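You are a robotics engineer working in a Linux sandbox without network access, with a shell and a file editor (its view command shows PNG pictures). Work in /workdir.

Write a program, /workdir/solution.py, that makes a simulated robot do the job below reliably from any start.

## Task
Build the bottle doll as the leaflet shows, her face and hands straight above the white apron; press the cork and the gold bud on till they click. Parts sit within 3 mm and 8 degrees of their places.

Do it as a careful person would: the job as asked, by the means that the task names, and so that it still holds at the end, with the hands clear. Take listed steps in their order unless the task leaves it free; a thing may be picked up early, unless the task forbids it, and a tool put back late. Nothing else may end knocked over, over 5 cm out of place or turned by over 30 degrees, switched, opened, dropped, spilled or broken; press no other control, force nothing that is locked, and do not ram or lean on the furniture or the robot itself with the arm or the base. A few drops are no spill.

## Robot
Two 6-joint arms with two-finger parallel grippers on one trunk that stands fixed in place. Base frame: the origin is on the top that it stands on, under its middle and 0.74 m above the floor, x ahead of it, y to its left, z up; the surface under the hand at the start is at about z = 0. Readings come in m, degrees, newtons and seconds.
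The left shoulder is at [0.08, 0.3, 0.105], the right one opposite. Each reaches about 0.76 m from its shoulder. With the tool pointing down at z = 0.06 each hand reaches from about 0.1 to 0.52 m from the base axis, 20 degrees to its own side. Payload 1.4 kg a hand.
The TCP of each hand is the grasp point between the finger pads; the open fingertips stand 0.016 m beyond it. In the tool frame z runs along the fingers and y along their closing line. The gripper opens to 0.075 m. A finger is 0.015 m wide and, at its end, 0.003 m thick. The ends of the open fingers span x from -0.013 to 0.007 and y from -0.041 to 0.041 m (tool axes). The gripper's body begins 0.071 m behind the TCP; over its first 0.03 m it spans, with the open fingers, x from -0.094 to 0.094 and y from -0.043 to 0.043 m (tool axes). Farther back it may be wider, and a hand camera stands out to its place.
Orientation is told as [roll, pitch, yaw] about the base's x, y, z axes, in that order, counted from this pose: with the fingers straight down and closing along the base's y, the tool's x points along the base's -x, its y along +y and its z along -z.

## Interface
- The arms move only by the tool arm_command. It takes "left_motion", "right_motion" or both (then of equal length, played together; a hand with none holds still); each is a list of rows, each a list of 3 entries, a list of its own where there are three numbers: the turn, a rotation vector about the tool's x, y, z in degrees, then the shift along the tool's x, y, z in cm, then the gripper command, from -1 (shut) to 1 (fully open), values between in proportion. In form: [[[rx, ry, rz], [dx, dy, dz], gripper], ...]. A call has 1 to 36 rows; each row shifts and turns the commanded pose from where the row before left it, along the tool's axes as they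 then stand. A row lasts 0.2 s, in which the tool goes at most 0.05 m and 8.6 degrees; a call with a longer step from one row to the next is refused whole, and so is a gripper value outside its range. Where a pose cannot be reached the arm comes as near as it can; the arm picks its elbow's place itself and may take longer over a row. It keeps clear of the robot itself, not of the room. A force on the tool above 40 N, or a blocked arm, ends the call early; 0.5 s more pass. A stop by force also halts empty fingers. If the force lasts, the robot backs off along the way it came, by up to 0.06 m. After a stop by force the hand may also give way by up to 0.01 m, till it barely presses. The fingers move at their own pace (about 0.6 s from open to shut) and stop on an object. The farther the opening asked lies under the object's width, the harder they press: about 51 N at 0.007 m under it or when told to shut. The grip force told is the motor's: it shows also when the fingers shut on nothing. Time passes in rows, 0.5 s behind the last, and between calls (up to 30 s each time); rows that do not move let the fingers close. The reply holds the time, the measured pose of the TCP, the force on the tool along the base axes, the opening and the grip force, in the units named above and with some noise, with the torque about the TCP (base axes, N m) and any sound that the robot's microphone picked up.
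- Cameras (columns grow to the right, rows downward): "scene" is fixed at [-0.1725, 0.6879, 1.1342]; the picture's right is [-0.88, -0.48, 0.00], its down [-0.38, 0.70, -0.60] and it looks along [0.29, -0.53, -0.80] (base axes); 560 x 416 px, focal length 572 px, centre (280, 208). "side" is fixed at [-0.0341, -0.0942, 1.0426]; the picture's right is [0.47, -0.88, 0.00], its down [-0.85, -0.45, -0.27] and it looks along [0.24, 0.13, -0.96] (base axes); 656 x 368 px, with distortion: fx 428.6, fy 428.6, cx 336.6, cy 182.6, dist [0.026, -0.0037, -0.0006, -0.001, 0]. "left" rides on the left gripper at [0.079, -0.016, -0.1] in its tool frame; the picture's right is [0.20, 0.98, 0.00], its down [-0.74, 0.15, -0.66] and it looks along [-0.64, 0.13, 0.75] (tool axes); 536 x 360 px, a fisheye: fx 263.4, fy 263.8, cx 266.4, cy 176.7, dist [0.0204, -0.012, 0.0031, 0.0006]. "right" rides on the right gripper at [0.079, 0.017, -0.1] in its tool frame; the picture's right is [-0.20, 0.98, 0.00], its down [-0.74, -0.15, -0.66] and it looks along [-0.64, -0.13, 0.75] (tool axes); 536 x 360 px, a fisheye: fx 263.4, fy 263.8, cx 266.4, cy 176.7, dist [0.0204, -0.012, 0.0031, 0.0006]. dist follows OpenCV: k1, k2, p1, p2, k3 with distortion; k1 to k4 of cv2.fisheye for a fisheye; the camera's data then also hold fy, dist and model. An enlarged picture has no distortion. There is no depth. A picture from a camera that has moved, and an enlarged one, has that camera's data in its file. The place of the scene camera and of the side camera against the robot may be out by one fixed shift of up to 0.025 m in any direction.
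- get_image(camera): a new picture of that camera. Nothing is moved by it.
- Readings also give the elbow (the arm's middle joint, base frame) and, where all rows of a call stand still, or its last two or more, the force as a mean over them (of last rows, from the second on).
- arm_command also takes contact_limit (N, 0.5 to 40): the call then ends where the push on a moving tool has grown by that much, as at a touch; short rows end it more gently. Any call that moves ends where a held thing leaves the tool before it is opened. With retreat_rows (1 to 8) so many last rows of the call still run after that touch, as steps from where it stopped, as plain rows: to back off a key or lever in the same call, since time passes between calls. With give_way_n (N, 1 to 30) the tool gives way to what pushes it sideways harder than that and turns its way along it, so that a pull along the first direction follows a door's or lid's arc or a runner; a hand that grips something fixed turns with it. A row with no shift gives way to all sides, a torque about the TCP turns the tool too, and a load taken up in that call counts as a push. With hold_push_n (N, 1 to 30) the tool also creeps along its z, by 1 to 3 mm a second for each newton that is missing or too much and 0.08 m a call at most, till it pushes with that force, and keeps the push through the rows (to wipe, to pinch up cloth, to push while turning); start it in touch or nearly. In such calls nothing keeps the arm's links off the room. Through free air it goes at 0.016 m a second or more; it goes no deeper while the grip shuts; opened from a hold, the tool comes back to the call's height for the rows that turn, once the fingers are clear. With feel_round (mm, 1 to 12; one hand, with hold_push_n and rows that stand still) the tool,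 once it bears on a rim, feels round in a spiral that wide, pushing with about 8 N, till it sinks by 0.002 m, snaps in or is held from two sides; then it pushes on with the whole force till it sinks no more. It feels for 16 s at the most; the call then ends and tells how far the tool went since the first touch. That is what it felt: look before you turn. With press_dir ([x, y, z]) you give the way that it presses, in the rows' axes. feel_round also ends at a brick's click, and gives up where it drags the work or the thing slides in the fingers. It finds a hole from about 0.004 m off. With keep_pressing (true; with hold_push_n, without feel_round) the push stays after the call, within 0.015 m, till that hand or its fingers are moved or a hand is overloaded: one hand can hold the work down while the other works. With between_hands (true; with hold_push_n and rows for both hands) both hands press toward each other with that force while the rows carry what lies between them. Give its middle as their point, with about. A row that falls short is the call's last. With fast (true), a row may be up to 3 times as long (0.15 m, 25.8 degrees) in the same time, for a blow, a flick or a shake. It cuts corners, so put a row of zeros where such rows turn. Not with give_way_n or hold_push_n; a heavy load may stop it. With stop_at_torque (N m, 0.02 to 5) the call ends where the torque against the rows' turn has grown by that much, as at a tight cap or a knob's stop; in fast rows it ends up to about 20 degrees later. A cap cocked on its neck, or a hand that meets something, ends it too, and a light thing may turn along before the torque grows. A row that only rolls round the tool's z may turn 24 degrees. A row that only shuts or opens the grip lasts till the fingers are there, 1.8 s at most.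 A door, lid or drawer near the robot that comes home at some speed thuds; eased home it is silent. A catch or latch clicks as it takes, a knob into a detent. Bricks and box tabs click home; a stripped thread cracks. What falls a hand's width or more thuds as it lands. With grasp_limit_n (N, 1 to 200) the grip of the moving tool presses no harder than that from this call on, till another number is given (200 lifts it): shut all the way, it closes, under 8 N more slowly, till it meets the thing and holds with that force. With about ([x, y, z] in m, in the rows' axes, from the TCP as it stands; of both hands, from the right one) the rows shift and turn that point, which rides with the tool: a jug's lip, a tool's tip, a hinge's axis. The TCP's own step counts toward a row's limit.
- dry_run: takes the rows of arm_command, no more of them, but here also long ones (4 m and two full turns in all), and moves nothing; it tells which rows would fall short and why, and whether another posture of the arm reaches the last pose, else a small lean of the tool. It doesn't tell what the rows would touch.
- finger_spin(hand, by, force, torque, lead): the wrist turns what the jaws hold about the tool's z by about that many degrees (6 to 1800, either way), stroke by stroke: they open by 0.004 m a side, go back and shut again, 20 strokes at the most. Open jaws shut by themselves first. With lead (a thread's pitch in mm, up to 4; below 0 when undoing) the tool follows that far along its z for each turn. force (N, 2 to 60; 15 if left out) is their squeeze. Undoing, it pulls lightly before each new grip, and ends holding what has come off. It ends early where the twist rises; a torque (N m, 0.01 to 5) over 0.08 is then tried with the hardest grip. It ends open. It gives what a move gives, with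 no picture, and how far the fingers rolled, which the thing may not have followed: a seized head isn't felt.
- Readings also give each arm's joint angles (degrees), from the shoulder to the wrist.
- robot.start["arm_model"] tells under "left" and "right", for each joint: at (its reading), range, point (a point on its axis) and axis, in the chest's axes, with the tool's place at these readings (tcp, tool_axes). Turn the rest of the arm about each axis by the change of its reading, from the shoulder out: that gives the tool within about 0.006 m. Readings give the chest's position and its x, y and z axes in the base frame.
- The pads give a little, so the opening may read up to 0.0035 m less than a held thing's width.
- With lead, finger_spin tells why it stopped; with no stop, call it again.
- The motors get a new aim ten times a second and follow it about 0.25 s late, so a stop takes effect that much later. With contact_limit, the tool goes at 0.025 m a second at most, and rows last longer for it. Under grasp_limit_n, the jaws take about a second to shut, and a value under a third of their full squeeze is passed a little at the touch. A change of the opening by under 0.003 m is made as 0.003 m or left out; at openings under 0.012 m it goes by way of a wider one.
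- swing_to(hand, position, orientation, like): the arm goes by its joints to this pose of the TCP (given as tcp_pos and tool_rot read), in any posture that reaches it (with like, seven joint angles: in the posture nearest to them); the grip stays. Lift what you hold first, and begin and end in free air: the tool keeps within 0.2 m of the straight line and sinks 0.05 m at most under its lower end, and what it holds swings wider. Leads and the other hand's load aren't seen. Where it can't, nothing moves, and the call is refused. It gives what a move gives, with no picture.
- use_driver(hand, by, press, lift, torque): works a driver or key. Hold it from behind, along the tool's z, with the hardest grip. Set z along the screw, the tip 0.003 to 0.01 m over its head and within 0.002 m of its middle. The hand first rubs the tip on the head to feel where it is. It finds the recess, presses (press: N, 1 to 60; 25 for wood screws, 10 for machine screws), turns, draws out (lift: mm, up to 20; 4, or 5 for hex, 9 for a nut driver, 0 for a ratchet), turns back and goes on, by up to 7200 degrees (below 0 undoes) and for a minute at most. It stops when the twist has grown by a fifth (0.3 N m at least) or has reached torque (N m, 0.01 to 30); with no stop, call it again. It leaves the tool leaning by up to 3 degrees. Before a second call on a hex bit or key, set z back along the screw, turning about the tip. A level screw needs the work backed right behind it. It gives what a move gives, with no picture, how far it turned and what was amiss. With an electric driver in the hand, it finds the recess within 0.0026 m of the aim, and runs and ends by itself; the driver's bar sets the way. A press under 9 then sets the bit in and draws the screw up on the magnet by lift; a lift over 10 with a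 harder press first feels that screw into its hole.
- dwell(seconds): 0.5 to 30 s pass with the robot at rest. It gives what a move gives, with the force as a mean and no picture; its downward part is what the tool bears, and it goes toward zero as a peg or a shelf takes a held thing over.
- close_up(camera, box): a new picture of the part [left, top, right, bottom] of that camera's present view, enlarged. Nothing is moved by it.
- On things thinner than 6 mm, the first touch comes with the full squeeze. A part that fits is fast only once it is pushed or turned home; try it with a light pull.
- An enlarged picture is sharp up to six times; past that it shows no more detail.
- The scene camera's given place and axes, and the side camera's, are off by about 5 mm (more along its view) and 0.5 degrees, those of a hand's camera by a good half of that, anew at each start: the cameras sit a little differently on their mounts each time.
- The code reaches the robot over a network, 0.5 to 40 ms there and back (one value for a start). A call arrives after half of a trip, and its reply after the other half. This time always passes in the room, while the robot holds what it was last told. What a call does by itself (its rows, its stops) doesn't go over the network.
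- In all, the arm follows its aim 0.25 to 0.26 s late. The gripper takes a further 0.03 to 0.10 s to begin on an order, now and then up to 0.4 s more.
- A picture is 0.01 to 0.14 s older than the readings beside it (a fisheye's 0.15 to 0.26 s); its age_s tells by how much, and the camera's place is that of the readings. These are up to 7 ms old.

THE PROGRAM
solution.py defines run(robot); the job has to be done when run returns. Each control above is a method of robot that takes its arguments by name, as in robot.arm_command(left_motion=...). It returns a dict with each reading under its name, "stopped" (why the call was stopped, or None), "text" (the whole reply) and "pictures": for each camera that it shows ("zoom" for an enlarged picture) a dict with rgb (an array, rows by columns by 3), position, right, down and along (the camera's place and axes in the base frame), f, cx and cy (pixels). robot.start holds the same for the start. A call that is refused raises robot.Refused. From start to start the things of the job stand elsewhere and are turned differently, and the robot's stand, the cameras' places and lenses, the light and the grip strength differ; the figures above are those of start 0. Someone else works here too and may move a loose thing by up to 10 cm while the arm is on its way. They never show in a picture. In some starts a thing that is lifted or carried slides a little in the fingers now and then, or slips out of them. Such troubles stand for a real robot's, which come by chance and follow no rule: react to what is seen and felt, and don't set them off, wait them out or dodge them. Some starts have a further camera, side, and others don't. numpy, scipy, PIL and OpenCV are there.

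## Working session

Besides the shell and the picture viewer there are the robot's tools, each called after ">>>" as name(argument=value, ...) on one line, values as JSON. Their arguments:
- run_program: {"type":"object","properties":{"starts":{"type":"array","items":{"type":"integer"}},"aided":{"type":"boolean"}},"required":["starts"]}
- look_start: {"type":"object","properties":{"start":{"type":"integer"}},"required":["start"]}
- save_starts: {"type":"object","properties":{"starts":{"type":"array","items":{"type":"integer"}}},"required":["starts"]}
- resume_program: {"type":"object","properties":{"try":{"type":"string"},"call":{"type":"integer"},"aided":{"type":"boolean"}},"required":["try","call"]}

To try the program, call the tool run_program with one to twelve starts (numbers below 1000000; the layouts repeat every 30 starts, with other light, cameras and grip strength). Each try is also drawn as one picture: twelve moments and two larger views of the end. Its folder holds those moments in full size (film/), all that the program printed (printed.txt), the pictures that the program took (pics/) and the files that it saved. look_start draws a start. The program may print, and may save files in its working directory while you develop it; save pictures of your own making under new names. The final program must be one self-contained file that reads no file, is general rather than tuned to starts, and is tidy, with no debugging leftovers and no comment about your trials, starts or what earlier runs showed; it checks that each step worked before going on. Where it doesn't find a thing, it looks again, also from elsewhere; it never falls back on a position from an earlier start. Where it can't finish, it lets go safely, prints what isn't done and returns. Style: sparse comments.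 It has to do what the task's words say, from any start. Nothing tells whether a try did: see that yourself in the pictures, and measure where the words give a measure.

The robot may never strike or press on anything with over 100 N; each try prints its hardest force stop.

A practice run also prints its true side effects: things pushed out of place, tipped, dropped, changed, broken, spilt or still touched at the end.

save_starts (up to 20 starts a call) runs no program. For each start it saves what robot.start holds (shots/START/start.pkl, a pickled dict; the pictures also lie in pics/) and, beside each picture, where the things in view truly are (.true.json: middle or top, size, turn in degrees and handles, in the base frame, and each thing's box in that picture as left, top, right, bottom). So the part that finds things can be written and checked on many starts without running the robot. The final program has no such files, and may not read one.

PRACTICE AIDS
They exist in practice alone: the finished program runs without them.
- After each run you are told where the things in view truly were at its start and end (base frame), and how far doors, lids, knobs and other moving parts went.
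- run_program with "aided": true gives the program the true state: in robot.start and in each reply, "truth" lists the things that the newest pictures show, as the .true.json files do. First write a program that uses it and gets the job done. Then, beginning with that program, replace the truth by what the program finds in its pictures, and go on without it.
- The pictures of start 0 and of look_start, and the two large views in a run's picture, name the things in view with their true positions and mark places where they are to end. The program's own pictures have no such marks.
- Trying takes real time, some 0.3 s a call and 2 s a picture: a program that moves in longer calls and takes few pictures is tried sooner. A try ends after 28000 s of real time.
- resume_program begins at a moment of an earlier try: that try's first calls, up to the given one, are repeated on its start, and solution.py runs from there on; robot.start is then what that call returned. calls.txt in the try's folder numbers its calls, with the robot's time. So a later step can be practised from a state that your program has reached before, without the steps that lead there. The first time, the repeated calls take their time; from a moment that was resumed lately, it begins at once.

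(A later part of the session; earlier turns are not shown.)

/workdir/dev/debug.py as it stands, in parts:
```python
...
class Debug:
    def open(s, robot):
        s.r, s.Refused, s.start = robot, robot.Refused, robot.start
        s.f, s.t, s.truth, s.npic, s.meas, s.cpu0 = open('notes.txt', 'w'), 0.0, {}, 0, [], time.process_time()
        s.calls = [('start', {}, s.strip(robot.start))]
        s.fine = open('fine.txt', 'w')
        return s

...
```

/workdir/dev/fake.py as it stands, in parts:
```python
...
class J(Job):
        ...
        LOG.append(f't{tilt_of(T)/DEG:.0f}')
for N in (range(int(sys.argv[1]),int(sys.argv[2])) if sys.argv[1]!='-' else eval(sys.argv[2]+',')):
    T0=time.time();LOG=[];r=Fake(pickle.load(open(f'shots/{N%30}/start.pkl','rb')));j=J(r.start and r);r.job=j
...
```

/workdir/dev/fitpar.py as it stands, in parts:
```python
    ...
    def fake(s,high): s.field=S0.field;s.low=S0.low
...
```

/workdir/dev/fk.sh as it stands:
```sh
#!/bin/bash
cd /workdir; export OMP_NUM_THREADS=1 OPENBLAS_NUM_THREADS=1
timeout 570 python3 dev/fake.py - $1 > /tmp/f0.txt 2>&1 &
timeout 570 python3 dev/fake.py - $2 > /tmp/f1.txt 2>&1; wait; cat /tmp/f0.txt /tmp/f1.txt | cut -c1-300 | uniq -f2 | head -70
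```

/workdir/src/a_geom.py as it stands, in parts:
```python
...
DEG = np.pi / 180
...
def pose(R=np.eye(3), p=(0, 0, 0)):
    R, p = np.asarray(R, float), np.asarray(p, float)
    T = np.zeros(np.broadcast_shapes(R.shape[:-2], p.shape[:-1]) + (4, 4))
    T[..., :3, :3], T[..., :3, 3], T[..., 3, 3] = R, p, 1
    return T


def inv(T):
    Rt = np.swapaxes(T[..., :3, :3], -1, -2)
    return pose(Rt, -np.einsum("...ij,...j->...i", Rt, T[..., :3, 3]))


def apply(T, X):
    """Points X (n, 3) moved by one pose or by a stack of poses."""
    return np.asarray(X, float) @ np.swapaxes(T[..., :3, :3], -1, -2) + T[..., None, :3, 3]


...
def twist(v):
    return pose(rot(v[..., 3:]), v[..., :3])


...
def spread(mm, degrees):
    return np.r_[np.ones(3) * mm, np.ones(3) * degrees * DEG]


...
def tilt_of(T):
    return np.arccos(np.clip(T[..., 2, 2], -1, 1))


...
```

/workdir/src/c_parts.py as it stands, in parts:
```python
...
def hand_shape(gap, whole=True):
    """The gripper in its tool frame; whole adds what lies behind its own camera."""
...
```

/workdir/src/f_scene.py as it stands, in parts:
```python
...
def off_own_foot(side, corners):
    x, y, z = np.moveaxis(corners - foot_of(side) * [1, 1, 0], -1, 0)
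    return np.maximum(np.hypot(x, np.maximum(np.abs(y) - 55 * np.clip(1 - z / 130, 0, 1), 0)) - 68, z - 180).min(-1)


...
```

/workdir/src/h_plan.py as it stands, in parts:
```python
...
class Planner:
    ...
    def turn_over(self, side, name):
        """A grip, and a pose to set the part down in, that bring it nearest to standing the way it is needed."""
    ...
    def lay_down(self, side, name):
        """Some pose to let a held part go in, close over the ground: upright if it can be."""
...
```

```bash
cd /workdir && cat > /tmp/t_lay.py <<'EOF'
src=open('/workdir/dev/fake.py').read()
i=src.index('for N in (range')
exec(src[:i])
_pick=J.pick
def pick(s,side,name,G):
    _pick(s,side,name,G);sc=s.scene;keep=sc.local[name].copy();rng=np.random.default_rng(len(LOG));out=[]
    for k in range(2):
        c=sc.kit[name].centre
        sc.local[name]=keep@pose(p=c)@twist(rng.normal(0,1,6)*spread(2,8)*(k>0))@pose(p=-c)
        t=time.time()
        try:
            g=s.planner.lay_down(side,name);H=g@inv(sc.local[name]);o=f'lay t{tilt_of(g)/DEG:.0f} f{off_own_foot(side,apply(H,hand_shape(40).V)):.0f}'
        except Setback: o='NOLAY'
        if name!='bottle':
            m=s.planner.turn_over(side,name)
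            o+=' noturn' if not m else f' turn t{tilt_of(m[2])/DEG:.0f} f{off_own_foot(side,apply(m[2]@m[1],hand_shape(40).V)):.0f}'
        out.append(o+f' {time.time()-t:.1f}s')
    sc.local[name]=keep;print('   ',name,side,out,flush=True)
J.pick=pick
exec(src[i:])
EOF
export OMP_NUM_THREADS=1 OPENBLAS_NUM_THREADS=1; (timeout 500 python3 /tmp/t_lay.py - 8,5 > /tmp/f0.txt 2>&1 & timeout 500 python3 /tmp/t_lay.py - 2,24 > /tmp/f1.txt 2>&1; wait); cat /tmp/f0.txt /tmp/f1.txt | cut -c1-250
```

```text
    bottle right ['lay t0 f122 0.2s', 'lay t0 f169 0.2s']
    sash left ['lay t0 f70 turn t0 f26 0.3s', 'lay t0 f60 turn t12 f37 0.4s']
    bodice left ['lay t0 f60 turn t0 f60 0.3s', 'lay t0 f64 turn t3 f60 0.3s']
    necklace left ['lay t0 f60 turn t0 f59 0.3s', 'lay t0 f59 turn t13 f60 0.3s']
    cork left ['lay t0 f71 turn t0 f71 0.3s', 'lay t0 f68 turn t3 f63 0.3s']
    head right ['lay t105 f65 turn t93 f53 0.3s', 'lay t112 f62 turn t100 f53 0.3s']
    head right ['lay t64 f65 turn t47 f74 0.3s', 'lay t68 f63 turn t50 f80 0.4s']
    head right ['lay t0 f108 turn t4 f62 0.3s', 'lay t0 f126 turn t2 f85 0.4s']
    head right ['lay t0 f54 turn t0 f42 0.3s', 'lay t36 f67 turn t19 f22 0.3s']
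    pad right ['lay t0 f52 turn t0 f39 0.3s', 'lay t41 f68 turn t23 f45 0.3s']
    large pot right ['lay t0 f67 turn t7 f39 0.3s', 'lay t31 f65 turn t14 f38 0.3s']
    small pot right ['lay t0 f52 turn t0 f40 0.3s', 'lay t0 f43 turn t5 f25 0.3s']
    bud right ['lay t0 f50 turn t0 f39 0.2s', 'lay t0 f47 turn t5 f24 0.2s']
8 58s 733s 446 rmin 108 [310.3  -0.3] t0, sd, sash 1.05, bodic 1.12, neckl 1.44, cork 1.84, lean30 dq7, head None [ 232. -117.] T141, t93, sd, head None [190. -90.] T93, t47, sd, head None [190. -90.] T47, t4, sd, head 1.11, pad 1.57, large 0.74, sma
    bottle left ['lay t0 f70 0.2s', 'lay t0 f87 0.2s']
    sash left ['lay t0 f154 turn t0 f26 0.3s', 'lay t0 f122 turn t10 f37 0.4s']
    bodice left ['lay t0 f51 turn t0 f47 0.3s', 'lay t0 f56 turn t3 f51 0.3s']
    necklace left ['lay t0 f57 turn t0 f59 0.3s', 'lay t0 f59 turn t13 f60 0.3s']
    cork left ['lay t0 f59 turn t0 f59 0.3s', 'lay t0 f56 turn t3 f52 0.3s']
    head right ['lay t73 f139 turn t46 f68 0.3s', 'lay t83 f139 turn t56 f66 0.3s']
    head right ['lay t47 f139 turn t30 f46 0.3s', 'lay t0 f141 turn t11 f47 0.3s']
    pad right ['lay t0 f49 turn t0 f39 0.3s', 'lay t0 f62 turn t6 f24 0.3s']
    large pot right ['lay t0 f141 turn t7 f39 0.3s', 'lay t0 f59 turn t5 f41 0.3s']
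    small pot right ['lay t0 f58 turn t0 f39 0.2s', 'lay t0 f127 turn t16 f33 0.2s']
    bud right ['lay t0 f33 turn t0 f39 0.3s', 'lay t0 f45 turn t8 f20 0.3s']
5 37s 608s 385 rmin 98 [310.    0.1] t0, sd, sash 1.14, bodic 1.17, neckl 1.44, cork 1.84, lean30 dq7, head None [ 480. -143.] T93, t46, sd, head 1.96, pad 1.76, large 0.76, small 1.12, bud 3.08, lean38 dq12
    bottle left ['lay t0 f58 0.2s', 'lay t0 f94 0.2s']
    sash left ['lay t0 f65 turn t0 f65 0.3s', 'lay t0 f54 turn t12 f48 0.3s']
    bodice left ['lay t0 f90 turn t0 f53 0.3s', 'lay t0 f58 turn t3 f53 0.3s']
    necklace left ['lay t0 f87 turn t0 f51 0.4s', 'lay t0 f82 turn t13 f65 0.3s']
    cork left ['lay t0 f55 turn t0 f55 0.3s', 'lay t0 f51 turn t3 f49 0.3s']
    head right ['lay t0 f71 turn t0 f71 0.3s', 'lay t0 f44 turn t6 f43 0.3s']
    pad right ['lay t0 f70 turn t0 f70 0.3s', 'lay t41 f76 turn t15 f63 0.3s']
    large pot right ['lay t0 f51 turn t0 f51 0.3s', 'lay t0 f45 turn t2 f46 0.3s']
    small pot right ['lay t115 f72 turn t89 f36 0.3s', 'lay t115 f70 turn t90 f35 0.3s']
    small pot right ['lay t70 f69 turn t45 f50 0.3s', 'lay t55 f67 turn t39 f38 0.3s']
    bud right ['lay t32 f70 turn t7 f70 0.3s', 'lay t41 f72 turn t13 f36 0.3s']
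2 41s 650s 401 rmin 127 [310.   0.] t0, sd, sash 1.06, bodic 1.14, neckl 1.43, cork 1.84, lean30 dq7, head 1.15, pad 1.46, large 2.49, small None [ 540. -352.] T113, t89, sd, small 0.85, bud 2.93, lean53 dq10
    bottle left ['lay t0 f92 0.2s', 'lay t0 f76 0.2s']
    sash left ['lay t0 f51 turn t0 f26 0.3s', 'lay t0 f51 turn t12 f37 0.3s']
    bodice left ['lay t0 f62 turn t0 f57 0.3s', 'lay t0 f56 turn t3 f62 0.3s']
    necklace left ['lay t0 f99 turn t0 f43 0.3s', 'lay t0 f101 turn t13 f44 0.3s']
    cork left ['lay t0 f121 turn t0 f58 0.2s', 'lay t0 f118 turn t3 f50 0.2s']
    head right ['lay t0 f155 turn t10 f22 0.3s', 'lay t0 f49 turn t9 f35 0.3s']
    pad right ['lay t32 f159 turn t15 f39 0.3s', 'lay t46 f161 turn t27 f22 0.3s']
    large pot right ['lay t63 f156 turn t45 f20 0.3s', 'lay t65 f155 turn t46 f22 0.3s']
    small pot right ['lay t70 f158 turn t52 f25 0.3s', 'lay t83 f157 turn t62 f24 0.3s']
    bud right ['lay t0 f50 turn t0 f39 0.3s', 'lay t0 f138 turn t2 f52 0.3s']
24 32s 611s 372 rmin 144 [310.4   0.3] t0, sd, sash 1.06, bodic 1.14, neckl 1.43, cork 1.84, lean30 dq7, head 1.03, pad 1.14, large 1.37, small 1.14, bud 3.04, lean38 dq12
```

```bash
cd /workdir && grep -n "body_cost" src/*.py && bash dev/fk.sh 0,3,25,1016 1,6,28,1020
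```

```text
src/h_plan.py:70:    def body_cost(self, side, T):
src/h_plan.py:250:            arm_cost = self.posture_cost(side, H) + self.body_cost(side, H) + np.where(low < -30, np.inf, 0)
src/h_plan.py:289:            cost = self.posture_cost(side, lifted) + self.body_cost(side, lifted) + self.dislike(side, shifted(lifted, LIFT * EZ))
0 37s 610s 384 rmin 119 [310.   0.] t0, sd, sash 1.14, bodic 1.24, neckl 1.43, cork 1.83, lean30 dq7, head 1.2, pad 1.55, large 0.82, small None [ 165. -306.] T0, t0, sd, small 1.15, bud 3.19, lean38 dq12
3 41s 637s 392 rmin 116 [310.  -0.] t0, sd, t0, sd, sash 1.14, bodic 1.13, neckl 1.44, cork 1.84, lean30 dq7, head 1.07, pad 1.97, large 1.03, small 1.54, bud 3.17, lean38 dq12
25 38s 611s 384 rmin 148 [310.3   0.3] t0, sd, sash 1.05, bodic 1.17, neckl 1.43, cork 1.84, lean30 dq7, head None [ 469. -104.] T141, t82, sd, head 0.81, pad 1.47, large 0.9, small 1.09, bud 2.97, lean53 dq10
1016 42s 606s 378 rmin 125 [329. -18.] sash 1.06, bodic 1.17, neckl 1.43, cork 1.87, lean30 dq7, head 0.98, pad 1.1, large None [ 184. -275.] T0, t0, sd, large 0.92, small 1.06, bud 3.19, lean38 dq11
1 49s 637s 396 rmin 102 [300.4  39.7] t0, sd, sash 1.05, bodic 1.17, neckl 1.43, cork 1.81, lean30 dq7, head None [286. -60.] T39, t11, sd, head 0.99, pad 1.75, large 0.78, small 2.05, bud 3.24, lean46 dq12
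6 39s 652s 399 rmin 105 [310.   0.] t0, sd, sash 1.13, bodic 1.1, neckl 1.43, cork 1.84, lean30 dq7, head None [ 496. -168.] T93, t50, sd, head 1.47, pad 1.63, large 1.28, small 1.41, bud 3.14, lean38 dq12
28 40s 602s 382 rmin 146 [300. -20.] t0, sd, sash 1.05, bodic 1.15, neckl 1.43, cork 1.85, lean31 dq7, head None [ 472. -473.] T141, t67, sd, head 0.71, pad 1.6, large 0.82, small 1.04, bud 3.09, lean38 dq11
1020 40s 617s 388 rmin 113 [310.3   0.3] t0, sd, sash 1.11, bodic 1.3, neckl 1.44, cork 1.83, lean30 dq7, head None [ 293. -183.] T0, t0, sd, head 1.03, pad 1.52, large 0.82, small 1.49, bud 3.19, lean38 dq12
```

```bash
cd /workdir && rm -rf /tmp/src_bak23 && cp -r src /tmp/src_bak23 && python3 dev/build.py dev && python3 -c "import ast;ast.parse(open('solution.py').read())" && grep -n "truth" solution.py | head; cat dev/build.py
```

```text
2775 lines
2700:        s.f, s.t, s.truth, s.npic, s.meas, s.cpu0 = open('notes.txt', 'w'), 0.0, {}, 0, [], time.process_time()
2706:        for t in r.get('truth', []):
2708:                s.truth[TRUE[t['name']]] = t
2722:            odd = [x for x in r if not x.startswith(('left_', 'right_', 'chest')) and x not in ('stopped', 'text', 't', 'truth', 'pictures') and 'times;' not in x and 'joints allow' not in x and x != 'taken' and 'head pan' not in x and 'so far' not in x]
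2743:        if name not in s.truth or name not in scene.parent:
2745:        t, T = s.truth[name], scene.where(name)
2758:                           poses={n: back @ scene.where(n) for n in scene.things() + list(SIDE)}, truth=s.truth.get(name)))
import sys,glob,re
mode=sys.argv[1] if len(sys.argv)>1 else 'dev'
src=''.join(open(f).read() for f in sorted(glob.glob('/workdir/src/*.py')))
if mode=='final':
    src=''.join(l for l in src.splitlines(True) if not l.rstrip().endswith('#D'))
    assert 'DBG' not in src
else:
    src+=open('/workdir/dev/debug.py').read()
    for f in sys.argv[2:]: src+='\n'+open(f).read()
    src+='''
_run = run
def run(robot):
    try:
        _run(DBG.open(robot))
    except Exception:
        DBG.say(traceback.format_exc())
        print(traceback.format_exc()[-400:])
    finally:
        DBG.close()
'''
compile(src,'solution.py','exec')
open('/workdir/solution.py','w').write(src);print(len(src.splitlines()),'lines')
```

>>> run_program(starts=[188,218,210,215,213,212,234,235,238,226,211,216], aided=true)

```text
start 188: the program ran to its end; ended at 886 s after 606 calls; force stops 0; side effects: none; picture: runs/023_start188/film.png
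truly, at the start (base frame, m): dress bottle middle [0.41, -0.004, 0.065], turned 177.0 degrees; yarn sash middle [0.326, 0.287, 0.023], turned 97.0 degrees; bodice middle [0.353, 0.203, 0.032], turned -58.0 degrees; pearl necklace middle [0.42, 0.299, 0.023], turned 97.0 degrees; doll head middle [0.231, -0.112, 0.016], turned 84.0 degrees; yarn pad middle [0.49, -0.273, 0.004], turned -128.0 degrees; large water pot middle [0.437, -0.217, 0.032], turned -81.0 degrees; small water pot middle [0.345, -0.133, 0.011], turned -134.0 degrees; long-stemmed cork middle [0.466, 0.214, 0.066], turned 97.0 degrees; gold bud middle [0.335, -0.25, 0.029], turned 95.0 degrees; bodice board middle [0.396, 0.251, 0.009], turned -83.0 degrees; bead board middle [0.34, -0.25, 0.014], turned -85.0 degrees; yellow t-shirt middle [0.583, 0.569, 0.032], its own corners (two of the hem, then the upper outer ends) [[0.504, 0.565, 0.001], [0.576, 0.573, 0.001], [0.632, 0.471, 0.001], [0.528, 0.646, 0.001]], the middle of its top edge [0.667, 0.546, 0.005], 21% lying open; doll leaflet middle [0.657, 0.022, 0.133], turned -88.0 degrees
truly, at the end (base frame, m): dress bottle middle [0.309, -0.003, 0.065], turned -58.0 degrees; yarn sash middle [0.309, -0.002, 0.085], turned 46.0 degrees; bodice middle [0.306, -0.005, 0.105], turned -59.0 degrees; pearl necklace middle [0.31, -0.002, 0.123], turned 44.0 degrees; doll head middle [0.316, 0.001, 0.154], turned -58.0 degrees; yarn pad middle [0.31, -0.002, 0.176], turned -94.0 degrees; large water pot middle [0.31, -0.003, 0.194], turned -48.0 degrees; small water pot middle [0.311, -0.003, 0.219], turned -174.0 degrees; long-stemmed cork middle [0.31, -0.003, 0.178], turned 10.0 degrees; gold bud middle [0.311, -0.003, 0.242], turned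 -171.0 degrees; bead board middle [0.34, -0.25, 0.014], turned -85.0 degrees; bodice board middle [0.396, 0.25, 0.009], turned -83.0 degrees; yellow t-shirt middle [0.583, 0.569, 0.032], its own corners (two of the hem, then the upper outer ends) [[0.504, 0.565, 0.001], [0.576, 0.573, 0.001], [0.632, 0.471, 0.001], [0.528, 0.646, 0.001]], the middle of its top edge [0.667, 0.546, 0.005], 21% lying open
The doll is built.

start 218: the program ran to its end; ended at 910 s after 635 calls; force stops 0; side effects: none; picture: runs/023_start218/film.png
truly, at the start (base frame, m): dress bottle middle [0.41, -0.004, 0.065], turned 177.0 degrees; yarn sash middle [0.326, 0.287, 0.023], turned 97.0 degrees; bodice middle [0.353, 0.203, 0.032], turned -58.0 degrees; pearl necklace middle [0.42, 0.299, 0.023], turned 97.0 degrees; doll head middle [0.231, -0.112, 0.016], turned 84.0 degrees; yarn pad middle [0.49, -0.273, 0.004], turned -128.0 degrees; large water pot middle [0.437, -0.217, 0.032], turned -81.0 degrees; small water pot middle [0.345, -0.133, 0.011], turned -134.0 degrees; long-stemmed cork middle [0.466, 0.214, 0.066], turned 97.0 degrees; gold bud middle [0.335, -0.25, 0.029], turned 95.0 degrees; bodice board middle [0.396, 0.251, 0.009], turned -83.0 degrees; bead board middle [0.34, -0.25, 0.014], turned -85.0 degrees; yellow t-shirt middle [0.583, 0.569, 0.032], its own corners (two of the hem, then the upper outer ends) [[0.504, 0.565, 0.001], [0.576, 0.573, 0.001], [0.632, 0.471, 0.001], [0.528, 0.646, 0.001]], the middle of its top edge [0.667, 0.546, 0.005], 21% lying open; doll leaflet middle [0.657, 0.022, 0.133], turned -88.0 degrees
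truly, at the end (base frame, m): dress bottle middle [0.308, -0.002, 0.065], turned -58.0 degrees; yarn sash middle [0.308, -0.002, 0.085], turned 46.0 degrees; bodice middle [0.304, -0.004, 0.105], turned -59.0 degrees; pearl necklace middle [0.308, -0.002, 0.123], turned 47.0 degrees; doll head middle [0.314, 0.002, 0.154], turned -57.0 degrees; yarn pad middle [0.308, -0.002, 0.176], turned -93.0 degrees; large water pot middle [0.308, -0.002, 0.194], turned -47.0 degrees; small water pot middle [0.309, -0.002, 0.219], turned -174.0 degrees; long-stemmed cork middle [0.308, -0.002, 0.178], turned 10.0 degrees; gold bud middle [0.308, -0.002, 0.242], turned -170.0 degrees; bead board middle [0.34, -0.25, 0.014], turned -85.0 degrees; bodice board middle [0.396, 0.251, 0.009], turned -83.0 degrees; yellow t-shirt middle [0.583, 0.569, 0.032], its own corners (two of the hem, then the upper outer ends) [[0.504, 0.565, 0.001], [0.576, 0.573, 0.001], [0.632, 0.471, 0.001], [0.528, 0.646, 0.001]], the middle of its top edge [0.667, 0.546, 0.005], 21% lying open
The doll is built.

start 210: the program ran to its end; ended at 886 s after 622 calls; force stops 0; side effects: none; picture: runs/023_start210/film.png
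truly, at the start (base frame, m): dress bottle middle [0.411, -0.005, 0.065], turned -15.0 degrees; yarn sash middle [0.28, 0.348, 0.023], turned 83.0 degrees; bodice middle [0.286, 0.26, 0.032], turned -72.0 degrees; pearl necklace middle [0.375, 0.337, 0.023], turned 83.0 degrees; doll head middle [0.195, -0.159, 0.036], turned 27.0 degrees; yarn pad middle [0.365, -0.385, 0.004], turned 71.0 degrees; large water pot middle [0.415, -0.133, 0.014], turned -117.0 degrees; small water pot middle [0.165, -0.306, 0.029], turned 40.0 degrees; long-stemmed cork middle [0.399, 0.242, 0.066], turned 83.0 degrees; gold bud middle [0.267, -0.249, 0.029], turned 86.0 degrees; bodice board middle [0.339, 0.296, 0.009], turned -97.0 degrees; bead board middle [0.272, -0.249, 0.014], turned -94.0 degrees; doll leaflet middle [0.591, -0.031, 0.133], turned -89.0 degrees; yellow t-shirt middle [0.533, 0.619, 0.032], its own corners (two of the hem, then the upper outer ends) [[0.454, 0.615, 0.001], [0.526, 0.623, 0.001], [0.582, 0.521, 0.001], [0.478, 0.696, 0.001]], the middle of its top edge [0.617, 0.596, 0.005], 21% lying open
truly, at the end (base frame, m): dress bottle middle [0.307, 0.002, 0.065], turned -49.0 degrees; yarn sash middle [0.307, 0.001, 0.085], turned 49.0 degrees; bodice middle [0.303, -0.001, 0.105], turned -49.0 degrees; pearl necklace middle [0.307, 0.002, 0.123], turned 15.0 degrees; doll head middle [0.312, 0.006, 0.154], turned -48.0 degrees; yarn pad middle [0.307, 0.002, 0.176], turned 76.0 degrees; large water pot middle [0.307, 0.001, 0.194], turned -96.0 degrees; small water pot middle [0.308, 0.002, 0.219], turned 15.0 degrees; long-stemmed cork middle [0.307, 0.001, 0.178], turned -21.0 degrees; gold bud middle [0.308, 0.001, 0.242], turned 164.0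 degrees; bodice board middle [0.339, 0.296, 0.009], turned -97.0 degrees; bead board middle [0.272, -0.249, 0.014], turned -94.0 degrees; yellow t-shirt middle [0.533, 0.619, 0.032], its own corners (two of the hem, then the upper outer ends) [[0.454, 0.615, 0.001], [0.526, 0.623, 0.001], [0.582, 0.521, 0.001], [0.478, 0.696, 0.001]], the middle of its top edge [0.617, 0.596, 0.005], 21% lying open
The doll is built.

start 215: the program ran to its end; ended at 835 s after 584 calls; force stops 0; side effects: none; picture: runs/023_start215/film.png
truly, at the start (base frame, m): dress bottle middle [0.284, -0.019, 0.065], turned -69.0 degrees; yarn sash middle [0.275, 0.336, 0.023], turned 95.0 degrees; bodice middle [0.298, 0.251, 0.032], turned -60.0 degrees; pearl necklace middle [0.369, 0.345, 0.023], turned 95.0 degrees; doll head middle [0.475, -0.145, 0.017], turned 140.0 degrees; yarn pad middle [0.273, -0.291, 0.022], turned 3.0 degrees; large water pot middle [0.399, -0.286, 0.032], turned -74.0 degrees; small water pot middle [0.288, -0.173, 0.029], turned -113.0 degrees; long-stemmed cork middle [0.412, 0.258, 0.066], turned 95.0 degrees; gold bud middle [0.295, -0.244, 0.029], turned 116.0 degrees; bodice board middle [0.343, 0.297, 0.009], turned -85.0 degrees; bead board middle [0.299, -0.242, 0.014], turned -64.0 degrees; doll leaflet middle [0.605, 0.042, 0.133], turned -94.0 degrees; yellow t-shirt middle [0.533, 0.619, 0.032], its own corners (two of the hem, then the upper outer ends) [[0.454, 0.615, 0.001], [0.526, 0.623, 0.001], [0.582, 0.521, 0.001], [0.478, 0.696, 0.001]], the middle of its top edge [0.617, 0.596, 0.005], 21% lying open
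truly, at the end (base frame, m): dress bottle middle [0.31, 0.0, 0.065], turned -49.0 degrees; yarn sash middle [0.31, 0.0, 0.085], turned 2.0 degrees; bodice middle [0.307, -0.002, 0.105], turned -50.0 degrees; pearl necklace middle [0.31, 0.0, 0.123], turned 29.0 degrees; doll head middle [0.316, 0.005, 0.154], turned -49.0 degrees; yarn pad middle [0.311, 0.001, 0.176], turned 11.0 degrees; large water pot middle [0.31, 0.001, 0.194], turned -23.0 degrees; small water pot middle [0.31, 0.001, 0.219], turned -126.0 degrees; long-stemmed cork middle [0.31, 0.001, 0.178], turned 25.0 degrees; gold bud middle [0.311, 0.001, 0.242], turned 152.0 degrees; bodice board middle [0.344, 0.297, 0.009], turned -85.0 degrees; bead board middle [0.299, -0.242, 0.014], turned -64.0 degrees; yellow t-shirt middle [0.533, 0.619, 0.032], its own corners (two of the hem, then the upper outer ends) [[0.454, 0.615, 0.001], [0.526, 0.623, 0.001], [0.582, 0.521, 0.001], [0.478, 0.696, 0.001]], the middle of its top edge [0.617, 0.596, 0.005], 21% lying open
The doll is built.

start 213: the program ran to its end; ended at 908 s after 628 calls; force stops 0; side effects: none; picture: runs/023_start213/film.png
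truly, at the start (base frame, m): dress bottle middle [0.406, -0.143, 0.065], turned 100.0 degrees; yarn sash middle [0.259, 0.227, 0.023], turned 89.0 degrees; bodice middle [0.274, 0.14, 0.032], turned -66.0 degrees; pearl necklace middle [0.354, 0.226, 0.023], turned 89.0 degrees; doll head middle [0.312, -0.15, 0.017], turned -125.0 degrees; yarn pad middle [0.209, -0.274, 0.022], turned -33.0 degrees; large water pot middle [0.272, -0.374, 0.032], turned -167.0 degrees; small water pot middle [0.21, -0.329, 0.029], turned -168.0 degrees; long-stemmed cork middle [0.388, 0.135, 0.066], turned 89.0 degrees; gold bud middle [0.262, -0.319, 0.029], turned 76.0 degrees; bodice board middle [0.323, 0.181, 0.009], turned -91.0 degrees; bead board middle [0.266, -0.32, 0.014], turned -104.0 degrees; doll leaflet middle [0.601, -0.123, 0.133], turned -93.0 degrees; yellow t-shirt middle [0.533, 0.519, 0.032], its own corners (two of the hem, then the upper outer ends) [[0.454, 0.515, 0.001], [0.526, 0.523, 0.001], [0.582, 0.421, 0.001], [0.478, 0.596, 0.001]], the middle of its top edge [0.617, 0.496, 0.005], 21% lying open
truly, at the end (base frame, m): dress bottle middle [0.308, 0.001, 0.065], turned -50.0 degrees; yarn sash middle [0.308, 0.002, 0.085], turned 25.0 degrees; bodice middle [0.305, -0.002, 0.105], turned -49.0 degrees; pearl necklace middle [0.309, 0.002, 0.123], turned 48.0 degrees; doll head middle [0.314, 0.006, 0.154], turned -49.0 degrees; yarn pad middle [0.308, 0.002, 0.176], turned -57.0 degrees; large water pot middle [0.308, 0.001, 0.194], turned -130.0 degrees; small water pot middle [0.308, 0.001, 0.219], turned -42.0 degrees; long-stemmed cork middle [0.308, 0.001, 0.178], turned 115.0 degrees; gold bud middle [0.308, 0.001, 0.242], turned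 171.0 degrees; bead board middle [0.266, -0.32, 0.014], turned -104.0 degrees; bodice board middle [0.323, 0.181, 0.009], turned -91.0 degrees; yellow t-shirt middle [0.533, 0.519, 0.032], its own corners (two of the hem, then the upper outer ends) [[0.454, 0.515, 0.001], [0.526, 0.523, 0.001], [0.582, 0.421, 0.001], [0.478, 0.596, 0.001]], the middle of its top edge [0.617, 0.496, 0.005], 21% lying open; doll leaflet middle [0.601, -0.123, 0.133], turned -93.0 degrees
The doll is built.

start 212: the program ran to its end; ended at 922 s after 646 calls; force stops 0; side effects: none; picture: runs/023_start212/film.png
truly, at the start (base frame, m): dress bottle middle [0.445, -0.004, 0.065], turned 41.0 degrees; yarn sash middle [0.35, 0.228, 0.023], turned 90.0 degrees; bodice middle [0.366, 0.142, 0.032], turned -65.0 degrees; pearl necklace middle [0.445, 0.228, 0.023], turned 90.0 degrees; doll head middle [0.336, -0.3, 0.037], turned -15.0 degrees; yarn pad middle [0.407, -0.38, 0.022], turned -61.0 degrees; large water pot middle [0.533, -0.395, 0.017], turned 17.0 degrees; small water pot middle [0.54, -0.352, 0.014], turned -118.0 degrees; long-stemmed cork middle [0.48, 0.138, 0.066], turned 90.0 degrees; gold bud middle [0.392, -0.335, 0.029], turned 86.0 degrees; bead board middle [0.397, -0.335, 0.014], turned -94.0 degrees; bodice board middle [0.415, 0.183, 0.009], turned -90.0 degrees; yellow t-shirt middle [0.583, 0.519, 0.032], its own corners (two of the hem, then the upper outer ends) [[0.504, 0.515, 0.001], [0.576, 0.523, 0.001], [0.632, 0.421, 0.001], [0.528, 0.596, 0.001]], the middle of its top edge [0.667, 0.496, 0.005], 21% lying open; doll leaflet middle [0.653, -0.05, 0.133], turned -89.0 degrees
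truly, at the end (base frame, m): dress bottle middle [0.308, 0.001, 0.065], turned -51.0 degrees; yarn sash middle [0.308, 0.0, 0.085], turned 53.0 degrees; bodice middle [0.305, -0.002, 0.105], turned -50.0 degrees; pearl necklace middle [0.308, 0.001, 0.123], turned 45.0 degrees; doll head middle [0.313, 0.005, 0.154], turned -50.0 degrees; yarn pad middle [0.308, 0.001, 0.176], turned 4.0 degrees; large water pot middle [0.308, 0.001, 0.194], turned 51.0 degrees; small water pot middle [0.308, 0.001, 0.219], turned -123.0 degrees; long-stemmed cork middle [0.308, 0.001, 0.178], turned 101.0 degrees; gold bud middle [0.308, 0.001, 0.242], turned -179.0 degrees; bead board middle [0.397, -0.335, 0.014], turned -94.0 degrees; bodice board middle [0.415, 0.183, 0.009], turned -90.0 degrees; yellow t-shirt middle [0.583, 0.519, 0.032], its own corners (two of the hem, then the upper outer ends) [[0.504, 0.515, 0.001], [0.576, 0.523, 0.001], [0.632, 0.421, 0.001], [0.528, 0.596, 0.001]], the middle of its top edge [0.667, 0.496, 0.005], 21% lying open
The doll is built.

start 234: the program ran to its end; ended at 821 s after 565 calls; force stops 0; side effects: none; picture: runs/023_start234/film.png
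truly, at the start (base frame, m): dress bottle middle [0.391, -0.089, 0.065], turned -16.0 degrees; yarn sash middle [0.302, 0.273, 0.023], turned 97.0 degrees; bodice middle [0.329, 0.189, 0.032], turned -58.0 degrees; pearl necklace middle [0.396, 0.285, 0.023], turned 97.0 degrees; doll head middle [0.265, -0.223, 0.036], turned -119.0 degrees; yarn pad middle [0.333, -0.414, 0.013], turned 130.0 degrees; large water pot middle [0.483, -0.209, 0.018], turned 173.0 degrees; small water pot middle [0.384, -0.438, 0.016], turned -2.0 degrees; long-stemmed cork middle [0.442, 0.2, 0.066], turned 97.0 degrees; gold bud middle [0.329, -0.293, 0.029], turned 68.0 degrees; bodice board middle [0.372, 0.237, 0.009], turned -83.0 degrees; bead board middle [0.333, -0.295, 0.014], turned -112.0 degrees; yellow t-shirt middle [0.583, 0.569, 0.032], its own corners (two of the hem, then the upper outer ends) [[0.504, 0.565, 0.001], [0.576, 0.573, 0.001], [0.632, 0.471, 0.001], [0.528, 0.646, 0.001]], the middle of its top edge [0.667, 0.546, 0.005], 21% lying open; doll leaflet middle [0.642, -0.001, 0.133], turned -89.0 degrees
truly, at the end (base frame, m): dress bottle middle [0.311, 0.002, 0.065], turned -49.0 degrees; yarn sash middle [0.311, 0.002, 0.085], turned 33.0 degrees; bodice middle [0.308, 0.0, 0.105], turned -50.0 degrees; pearl necklace middle [0.311, 0.002, 0.123], turned 44.0 degrees; doll head middle [0.315, 0.007, 0.154], turned -48.0 degrees; yarn pad middle [0.311, 0.002, 0.176], turned -75.0 degrees; large water pot middle [0.311, 0.003, 0.194], turned 107.0 degrees; small water pot middle [0.311, 0.003, 0.219], turned 166.0 degrees; long-stemmed cork middle [0.311, 0.003, 0.178], turned 85.0 degrees; gold bud middle [0.311, 0.003, 0.242], turned -165.0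 degrees; bead board middle [0.334, -0.295, 0.014], turned -112.0 degrees; bodice board middle [0.372, 0.237, 0.009], turned -83.0 degrees; yellow t-shirt middle [0.583, 0.569, 0.032], its own corners (two of the hem, then the upper outer ends) [[0.504, 0.565, 0.001], [0.576, 0.573, 0.001], [0.632, 0.471, 0.001], [0.528, 0.646, 0.001]], the middle of its top edge [0.667, 0.546, 0.005], 21% lying open
The doll is built.

start 235: the program ran to its end; ended at 858 s after 578 calls; force stops 0; side effects: none; picture: runs/023_start235/film.png
truly, at the start (base frame, m): dress bottle middle [0.351, 0.026, 0.065], turned 78.0 degrees; yarn sash middle [0.301, 0.28, 0.023], turned 103.0 degrees; bodice middle [0.336, 0.199, 0.032], turned -52.0 degrees; pearl necklace middle [0.394, 0.301, 0.023], turned 103.0 degrees; doll head middle [0.471, -0.109, 0.016], turned -98.0 degrees; yarn pad middle [0.38, -0.392, 0.022], turned -57.0 degrees; large water pot middle [0.308, -0.365, 0.032], turned 125.0 degrees; small water pot middle [0.317, -0.422, 0.029], turned 111.0 degrees; long-stemmed cork middle [0.448, 0.221, 0.066], turned 103.0 degrees; gold bud middle [0.376, -0.306, 0.029], turned 108.0 degrees; bead board middle [0.381, -0.304, 0.014], turned -72.0 degrees; bodice board middle [0.375, 0.25, 0.009], turned -77.0 degrees; yellow t-shirt middle [0.583, 0.569, 0.032], its own corners (two of the hem, then the upper outer ends) [[0.504, 0.565, 0.001], [0.576, 0.573, 0.001], [0.632, 0.471, 0.001], [0.528, 0.646, 0.001]], the middle of its top edge [0.667, 0.546, 0.005], 21% lying open; doll leaflet middle [0.65, 0.02, 0.133], turned -87.0 degrees
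truly, at the end (base frame, m): dress bottle middle [0.311, 0.002, 0.065], turned -43.0 degrees; yarn sash middle [0.312, 0.002, 0.085], turned 36.0 degrees; bodice middle [0.308, -0.001, 0.105], turned -42.0 degrees; pearl necklace middle [0.312, 0.002, 0.123], turned 45.0 degrees; doll head middle [0.316, 0.008, 0.154], turned -43.0 degrees; yarn pad middle [0.311, 0.002, 0.176], turned 11.0 degrees; large water pot middle [0.312, 0.002, 0.194], turned 160.0 degrees; small water pot middle [0.312, 0.002, 0.219], turned 175.0 degrees; long-stemmed cork middle [0.312, 0.002, 0.178], turned 24.0 degrees; gold bud middle [0.312, 0.002, 0.242], turned -155.0 degrees; bead board middle [0.381, -0.305, 0.014], turned -72.0 degrees; bodice board middle [0.375, 0.25, 0.009], turned -77.0 degrees; yellow t-shirt middle [0.583, 0.569, 0.032], its own corners (two of the hem, then the upper outer ends) [[0.504, 0.565, 0.001], [0.576, 0.573, 0.001], [0.632, 0.471, 0.001], [0.528, 0.646, 0.001]], the middle of its top edge [0.667, 0.546, 0.005], 21% lying open
The doll is built.

start 238: the program ran to its end; ended at 943 s after 641 calls; force stops 0; side effects: none; picture: runs/023_start238/film.png
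truly, at the start (base frame, m): dress bottle middle [0.281, -0.167, 0.065], turned -120.0 degrees; yarn sash middle [0.292, 0.207, 0.023], turned 83.0 degrees; bodice middle [0.298, 0.119, 0.032], turned -72.0 degrees; pearl necklace middle [0.387, 0.196, 0.023], turned 83.0 degrees; doll head middle [0.474, -0.468, 0.016], turned 78.0 degrees; yarn pad middle [0.329, -0.275, 0.004], turned -160.0 degrees; large water pot middle [0.328, -0.399, 0.032], turned -82.0 degrees; small water pot middle [0.385, -0.318, 0.029], turned -87.0 degrees; long-stemmed cork middle [0.411, 0.102, 0.066], turned 83.0 degrees; gold bud middle [0.264, -0.393, 0.029], turned 80.0 degrees; bodice board middle [0.352, 0.154, 0.009], turned -97.0 degrees; bead board middle [0.268, -0.394, 0.014], turned -100.0 degrees; doll leaflet middle [0.601, -0.209, 0.133], turned -90.0 degrees; yellow t-shirt middle [0.533, 0.469, 0.032], its own corners (two of the hem, then the upper outer ends) [[0.454, 0.465, 0.001], [0.526, 0.473, 0.001], [0.582, 0.371, 0.001], [0.478, 0.546, 0.001]], the middle of its top edge [0.617, 0.446, 0.005], 21% lying open
truly, at the end (base frame, m): dress bottle middle [0.297, -0.022, 0.065], turned -48.0 degrees; yarn sash middle [0.297, -0.021, 0.085], turned 61.0 degrees; bodice middle [0.294, -0.024, 0.105], turned -48.0 degrees; pearl necklace middle [0.298, -0.021, 0.123], turned 42.0 degrees; doll head middle [0.301, -0.018, 0.154], turned -47.0 degrees; yarn pad middle [0.296, -0.022, 0.176], turned -137.0 degrees; large water pot middle [0.296, -0.022, 0.194], turned -29.0 degrees; small water pot middle [0.295, -0.023, 0.219], turned -36.0 degrees; long-stemmed cork middle [0.296, -0.022, 0.179], turned 98.0 degrees; gold bud middle [0.296, -0.023, 0.242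], turned 113.0 degrees; bead board middle [0.269, -0.394, 0.014], turned -100.0 degrees; yellow t-shirt middle [0.533, 0.469, 0.032], its own corners (two of the hem, then the upper outer ends) [[0.454, 0.465, 0.001], [0.526, 0.473, 0.001], [0.582, 0.371, 0.001], [0.478, 0.546, 0.001]], the middle of its top edge [0.617, 0.446, 0.005], 21% lying open; bodice board middle [0.352, 0.154, 0.009], turned -97.0 degrees; doll leaflet middle [0.601, -0.209, 0.133], turned -90.0 degrees
The doll is built.

start 226: the program ran to its end; ended at 876 s after 582 calls; force stops 0; side effects: none; picture: runs/023_start226/film.png
truly, at the start (base frame, m): dress bottle middle [0.335, 0.096, 0.065], turned 169.0 degrees; yarn sash middle [0.322, 0.364, 0.023], turned 97.0 degrees; bodice middle [0.348, 0.28, 0.032], turned -58.0 degrees; pearl necklace middle [0.416, 0.376, 0.023], turned 97.0 degrees; doll head middle [0.29, -0.207, 0.036], turned 34.0 degrees; yarn pad middle [0.29, -0.32, 0.013], turned 179.0 degrees; large water pot middle [0.391, -0.241, 0.032], turned -165.0 degrees; small water pot middle [0.261, -0.092, 0.014], turned -173.0 degrees; long-stemmed cork middle [0.462, 0.29, 0.066], turned 97.0 degrees; gold bud middle [0.336, -0.191, 0.029], turned 107.0 degrees; bodice board middle [0.392, 0.327, 0.009], turned -83.0 degrees; bead board middle [0.341, -0.189, 0.014], turned -73.0 degrees; doll leaflet middle [0.653, 0.161, 0.133], turned -89.0 degrees; yellow t-shirt middle [0.583, 0.669, 0.032], its own corners (two of the hem, then the upper outer ends) [[0.504, 0.665, 0.001], [0.576, 0.673, 0.001], [0.632, 0.571, 0.001], [0.528, 0.746, 0.001]], the middle of its top edge [0.667, 0.646, 0.005], 21% lying open
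truly, at the end (base frame, m): dress bottle middle [0.309, 0.0, 0.065], turned -60.0 degrees; yarn sash middle [0.31, 0.001, 0.085], turned 32.0 degrees; bodice middle [0.306, -0.002, 0.105], turned -58.0 degrees; pearl necklace middle [0.31, 0.001, 0.123], turned 92.0 degrees; doll head middle [0.315, 0.003, 0.154], turned -62.0 degrees; yarn pad middle [0.309, 0.0, 0.176], turned -67.0 degrees; large water pot middle [0.309, 0.001, 0.194], turned -129.0 degrees; small water pot middle [0.309, 0.002, 0.219], turned 151.0 degrees; long-stemmed cork middle [0.309, 0.001, 0.178], turned 10.0 degrees; gold bud middle [0.31, 0.001, 0.242], turned 172.0 degrees; bodice board middle [0.392, 0.327, 0.009], turned -83.0 degrees; bead board middle [0.341, -0.189, 0.014], turned -73.0 degrees; doll leaflet middle [0.653, 0.161, 0.133], turned -89.0 degrees; yellow t-shirt middle [0.583, 0.669, 0.032], its own corners (two of the hem, then the upper outer ends) [[0.504, 0.665, 0.001], [0.576, 0.673, 0.001], [0.632, 0.571, 0.001], [0.528, 0.746, 0.001]], the middle of its top edge [0.667, 0.646, 0.005], 21% lying open
The doll is built.

start 211: the program ran to its end; ended at 994 s after 656 calls; force stops 0; side effects: none; picture: runs/023_start211/film.png
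truly, at the start (base frame, m): dress bottle middle [0.365, 0.007, 0.065], turned -156.0 degrees; yarn sash middle [0.341, 0.305, 0.023], turned 86.0 degrees; bodice middle [0.351, 0.217, 0.032], turned -69.0 degrees; pearl necklace middle [0.436, 0.298, 0.023], turned 86.0 degrees; doll head middle [0.284, -0.064, 0.017], turned 156.0 degrees; yarn pad middle [0.247, -0.364, 0.022], turned 46.0 degrees; large water pot middle [0.368, -0.223, 0.032], turned -164.0 degrees; small water pot middle [0.178, -0.369, 0.029], turned 147.0 degrees; long-stemmed cork middle [0.465, 0.206, 0.066], turned 86.0 degrees; gold bud middle [0.27, -0.262, 0.029], turned 96.0 degrees; bodice board middle [0.403, 0.255, 0.009], turned -94.0 degrees; bead board middle [0.275, -0.262, 0.014], turned -84.0 degrees; doll leaflet middle [0.649, 0.075, 0.133], turned -89.0 degrees; yellow t-shirt middle [0.583, 0.569, 0.032], its own corners (two of the hem, then the upper outer ends) [[0.504, 0.565, 0.001], [0.576, 0.573, 0.001], [0.632, 0.471, 0.001], [0.528, 0.646, 0.001]], the middle of its top edge [0.667, 0.546, 0.005], 21% lying open
truly, at the end (base frame, m): dress bottle middle [0.3, 0.041, 0.065], turned -50.0 degrees; yarn sash middle [0.3, 0.041, 0.085], turned 38.0 degrees; bodice middle [0.297, 0.038, 0.105], turned -49.0 degrees; pearl necklace middle [0.301, 0.041, 0.123], turned 35.0 degrees; doll head middle [0.305, 0.045, 0.154], turned -49.0 degrees; yarn pad middle [0.3, 0.04, 0.176], turned 72.0 degrees; large water pot middle [0.3, 0.041, 0.194], turned -124.0 degrees; small water pot middle [0.3, 0.04, 0.219], turned -68.0 degrees; long-stemmed cork middle [0.3, 0.04, 0.178], turned 105.0 degrees; gold bud middle [0.301, 0.04, 0.242], turned 105.0 degrees; bead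 board middle [0.275, -0.262, 0.014], turned -84.0 degrees; bodice board middle [0.403, 0.255, 0.009], turned -94.0 degrees; yellow t-shirt middle [0.583, 0.569, 0.032], its own corners (two of the hem, then the upper outer ends) [[0.504, 0.565, 0.001], [0.576, 0.573, 0.001], [0.632, 0.471, 0.001], [0.528, 0.646, 0.001]], the middle of its top edge [0.667, 0.546, 0.005], 21% lying open
The doll is built.

start 216: the program ran to its end; ended at 874 s after 594 calls; force stops 0; side effects: none; picture: runs/023_start216/film.png
truly, at the start (base frame, m): dress bottle middle [0.274, 0.034, 0.065], turned 159.0 degrees; yarn sash middle [0.279, 0.239, 0.023], turned 96.0 degrees; bodice middle [0.304, 0.154, 0.032], turned -59.0 degrees; pearl necklace middle [0.373, 0.249, 0.023], turned 96.0 degrees; doll head middle [0.491, -0.171, 0.017], turned 142.0 degrees; yarn pad middle [0.291, -0.369, 0.022], turned 77.0 degrees; large water pot middle [0.201, -0.221, 0.032], turned 139.0 degrees; small water pot middle [0.214, -0.335, 0.029], turned 84.0 degrees; long-stemmed cork middle [0.417, 0.163, 0.066], turned 96.0 degrees; gold bud middle [0.288, -0.289, 0.029], turned 101.0 degrees; bodice board middle [0.348, 0.201, 0.009], turned -84.0 degrees; bead board middle [0.293, -0.288, 0.014], turned -79.0 degrees; yellow t-shirt middle [0.533, 0.519, 0.032], its own corners (two of the hem, then the upper outer ends) [[0.454, 0.515, 0.001], [0.526, 0.523, 0.001], [0.582, 0.421, 0.001], [0.478, 0.596, 0.001]], the middle of its top edge [0.617, 0.496, 0.005], 21% lying open; doll leaflet middle [0.602, -0.036, 0.133], turned -88.0 degrees
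truly, at the end (base frame, m): dress bottle middle [0.309, -0.001, 0.065], turned -58.0 degrees; yarn sash middle [0.309, 0.0, 0.085], turned 31.0 degrees; bodice middle [0.306, -0.003, 0.105], turned -57.0 degrees; pearl necklace middle [0.309, 0.0, 0.123], turned 48.0 degrees; doll head middle [0.315, 0.003, 0.154], turned -58.0 degrees; yarn pad middle [0.309, 0.0, 0.176], turned 172.0 degrees; large water pot middle [0.309, 0.0, 0.194], turned -140.0 degrees; small water pot middle [0.309, -0.001, 0.219], turned -151.0 degrees; long-stemmed cork middle [0.309, -0.001, 0.178], turned 40.0 degrees; gold bud middle [0.309, 0.0, 0.242], turned -179.0 degrees; bead board middle [0.293, -0.288, 0.014], turned -79.0 degrees; bodice board middle [0.348, 0.201, 0.009], turned -84.0 degrees; yellow t-shirt middle [0.533, 0.519, 0.032], its own corners (two of the hem, then the upper outer ends) [[0.454, 0.515, 0.001], [0.526, 0.523, 0.001], [0.582, 0.421, 0.001], [0.478, 0.596, 0.001]], the middle of its top edge [0.617, 0.496, 0.005], 21% lying open
The doll is built.
```

```bash
cd /workdir && for d in runs/023_start*; do echo "$d $(grep -h 'SETBACK\|GIVE UP\|watched False\|CRASH' $d/notes.txt | sed 's/.*SETBACK//' | cut -c1-90 | tr '\n' ';')"; done; python3 dev/build.py final; cat src/a_geom.py | head -60
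```

```text
runs/023_start188  the head isn't as it was;
runs/023_start210  the bottle isn't as it was; the pad sticks;
runs/023_start211  the right arm stopped: stopped in row 9 (right hand): the held thing left the tool; the c; the head isn't as it was;
runs/023_start212  the small pot isn't as it was; the small pot sticks;
runs/023_start213 
runs/023_start215  the head isn't as it was;
runs/023_start216 
runs/023_start218  the head isn't as it was;
runs/023_start226  the necklace isn't as it was;
runs/023_start234 
runs/023_start235 
runs/023_start238  the right arm stopped: stopped in row 8 (right hand): the held thing left the tool; the c; the head isn't as it was; the bud isn't as it was;
2659 lines
from functools import lru_cache

import cv2
import numpy as np
from scipy.spatial import ConvexHull
from scipy.spatial.transform import Rotation

# Lengths are in mm and angles in radians, except where the robot is spoken to.
DEG = np.pi / 180
EX, EY, EZ = np.eye(3)
DOWN = np.diag([-1.0, 1.0, -1.0])
SIDE = {"left": 1, "right": -1}


def rot(v):
    return Rotation.from_rotvec(np.reshape(v, (-1, 3)).astype(float)).as_matrix().reshape(np.shape(v) + (3,))


def rotvec(R):
    return Rotation.from_matrix(R.reshape(-1, 3, 3)).as_rotvec().reshape(R.shape[:-1])


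def rotz(a):
    return rot(np.multiply.outer(a, EZ))


def unit(v):
    v = np.asarray(v, float)
    return v / (np.linalg.norm(v, axis=-1, keepdims=True) + 1e-12)


def norm(v):
    return np.linalg.norm(v, axis=-1)


def wrap(a):
    return (a + np.pi) % (2 * np.pi) - np.pi


def pose(R=np.eye(3), p=(0, 0, 0)):
    R, p = np.asarray(R, float), np.asarray(p, float)
    T = np.zeros(np.broadcast_shapes(R.shape[:-2], p.shape[:-1]) + (4, 4))
    T[..., :3, :3], T[..., :3, 3], T[..., 3, 3] = R, p, 1
    return T


def inv(T):
    Rt = np.swapaxes(T[..., :3, :3], -1, -2)
    return pose(Rt, -np.einsum("...ij,...j->...i", Rt, T[..., :3, 3]))


def apply(T, X):
    """Points X (n, 3) moved by one pose or by a stack of poses."""
    return np.asarray(X, float) @ np.swapaxes(T[..., :3, :3], -1, -2) + T[..., None, :3, 3]


def shifted(T, d):
    return pose(T[..., :3, :3], T[..., :3, 3] + d)
```

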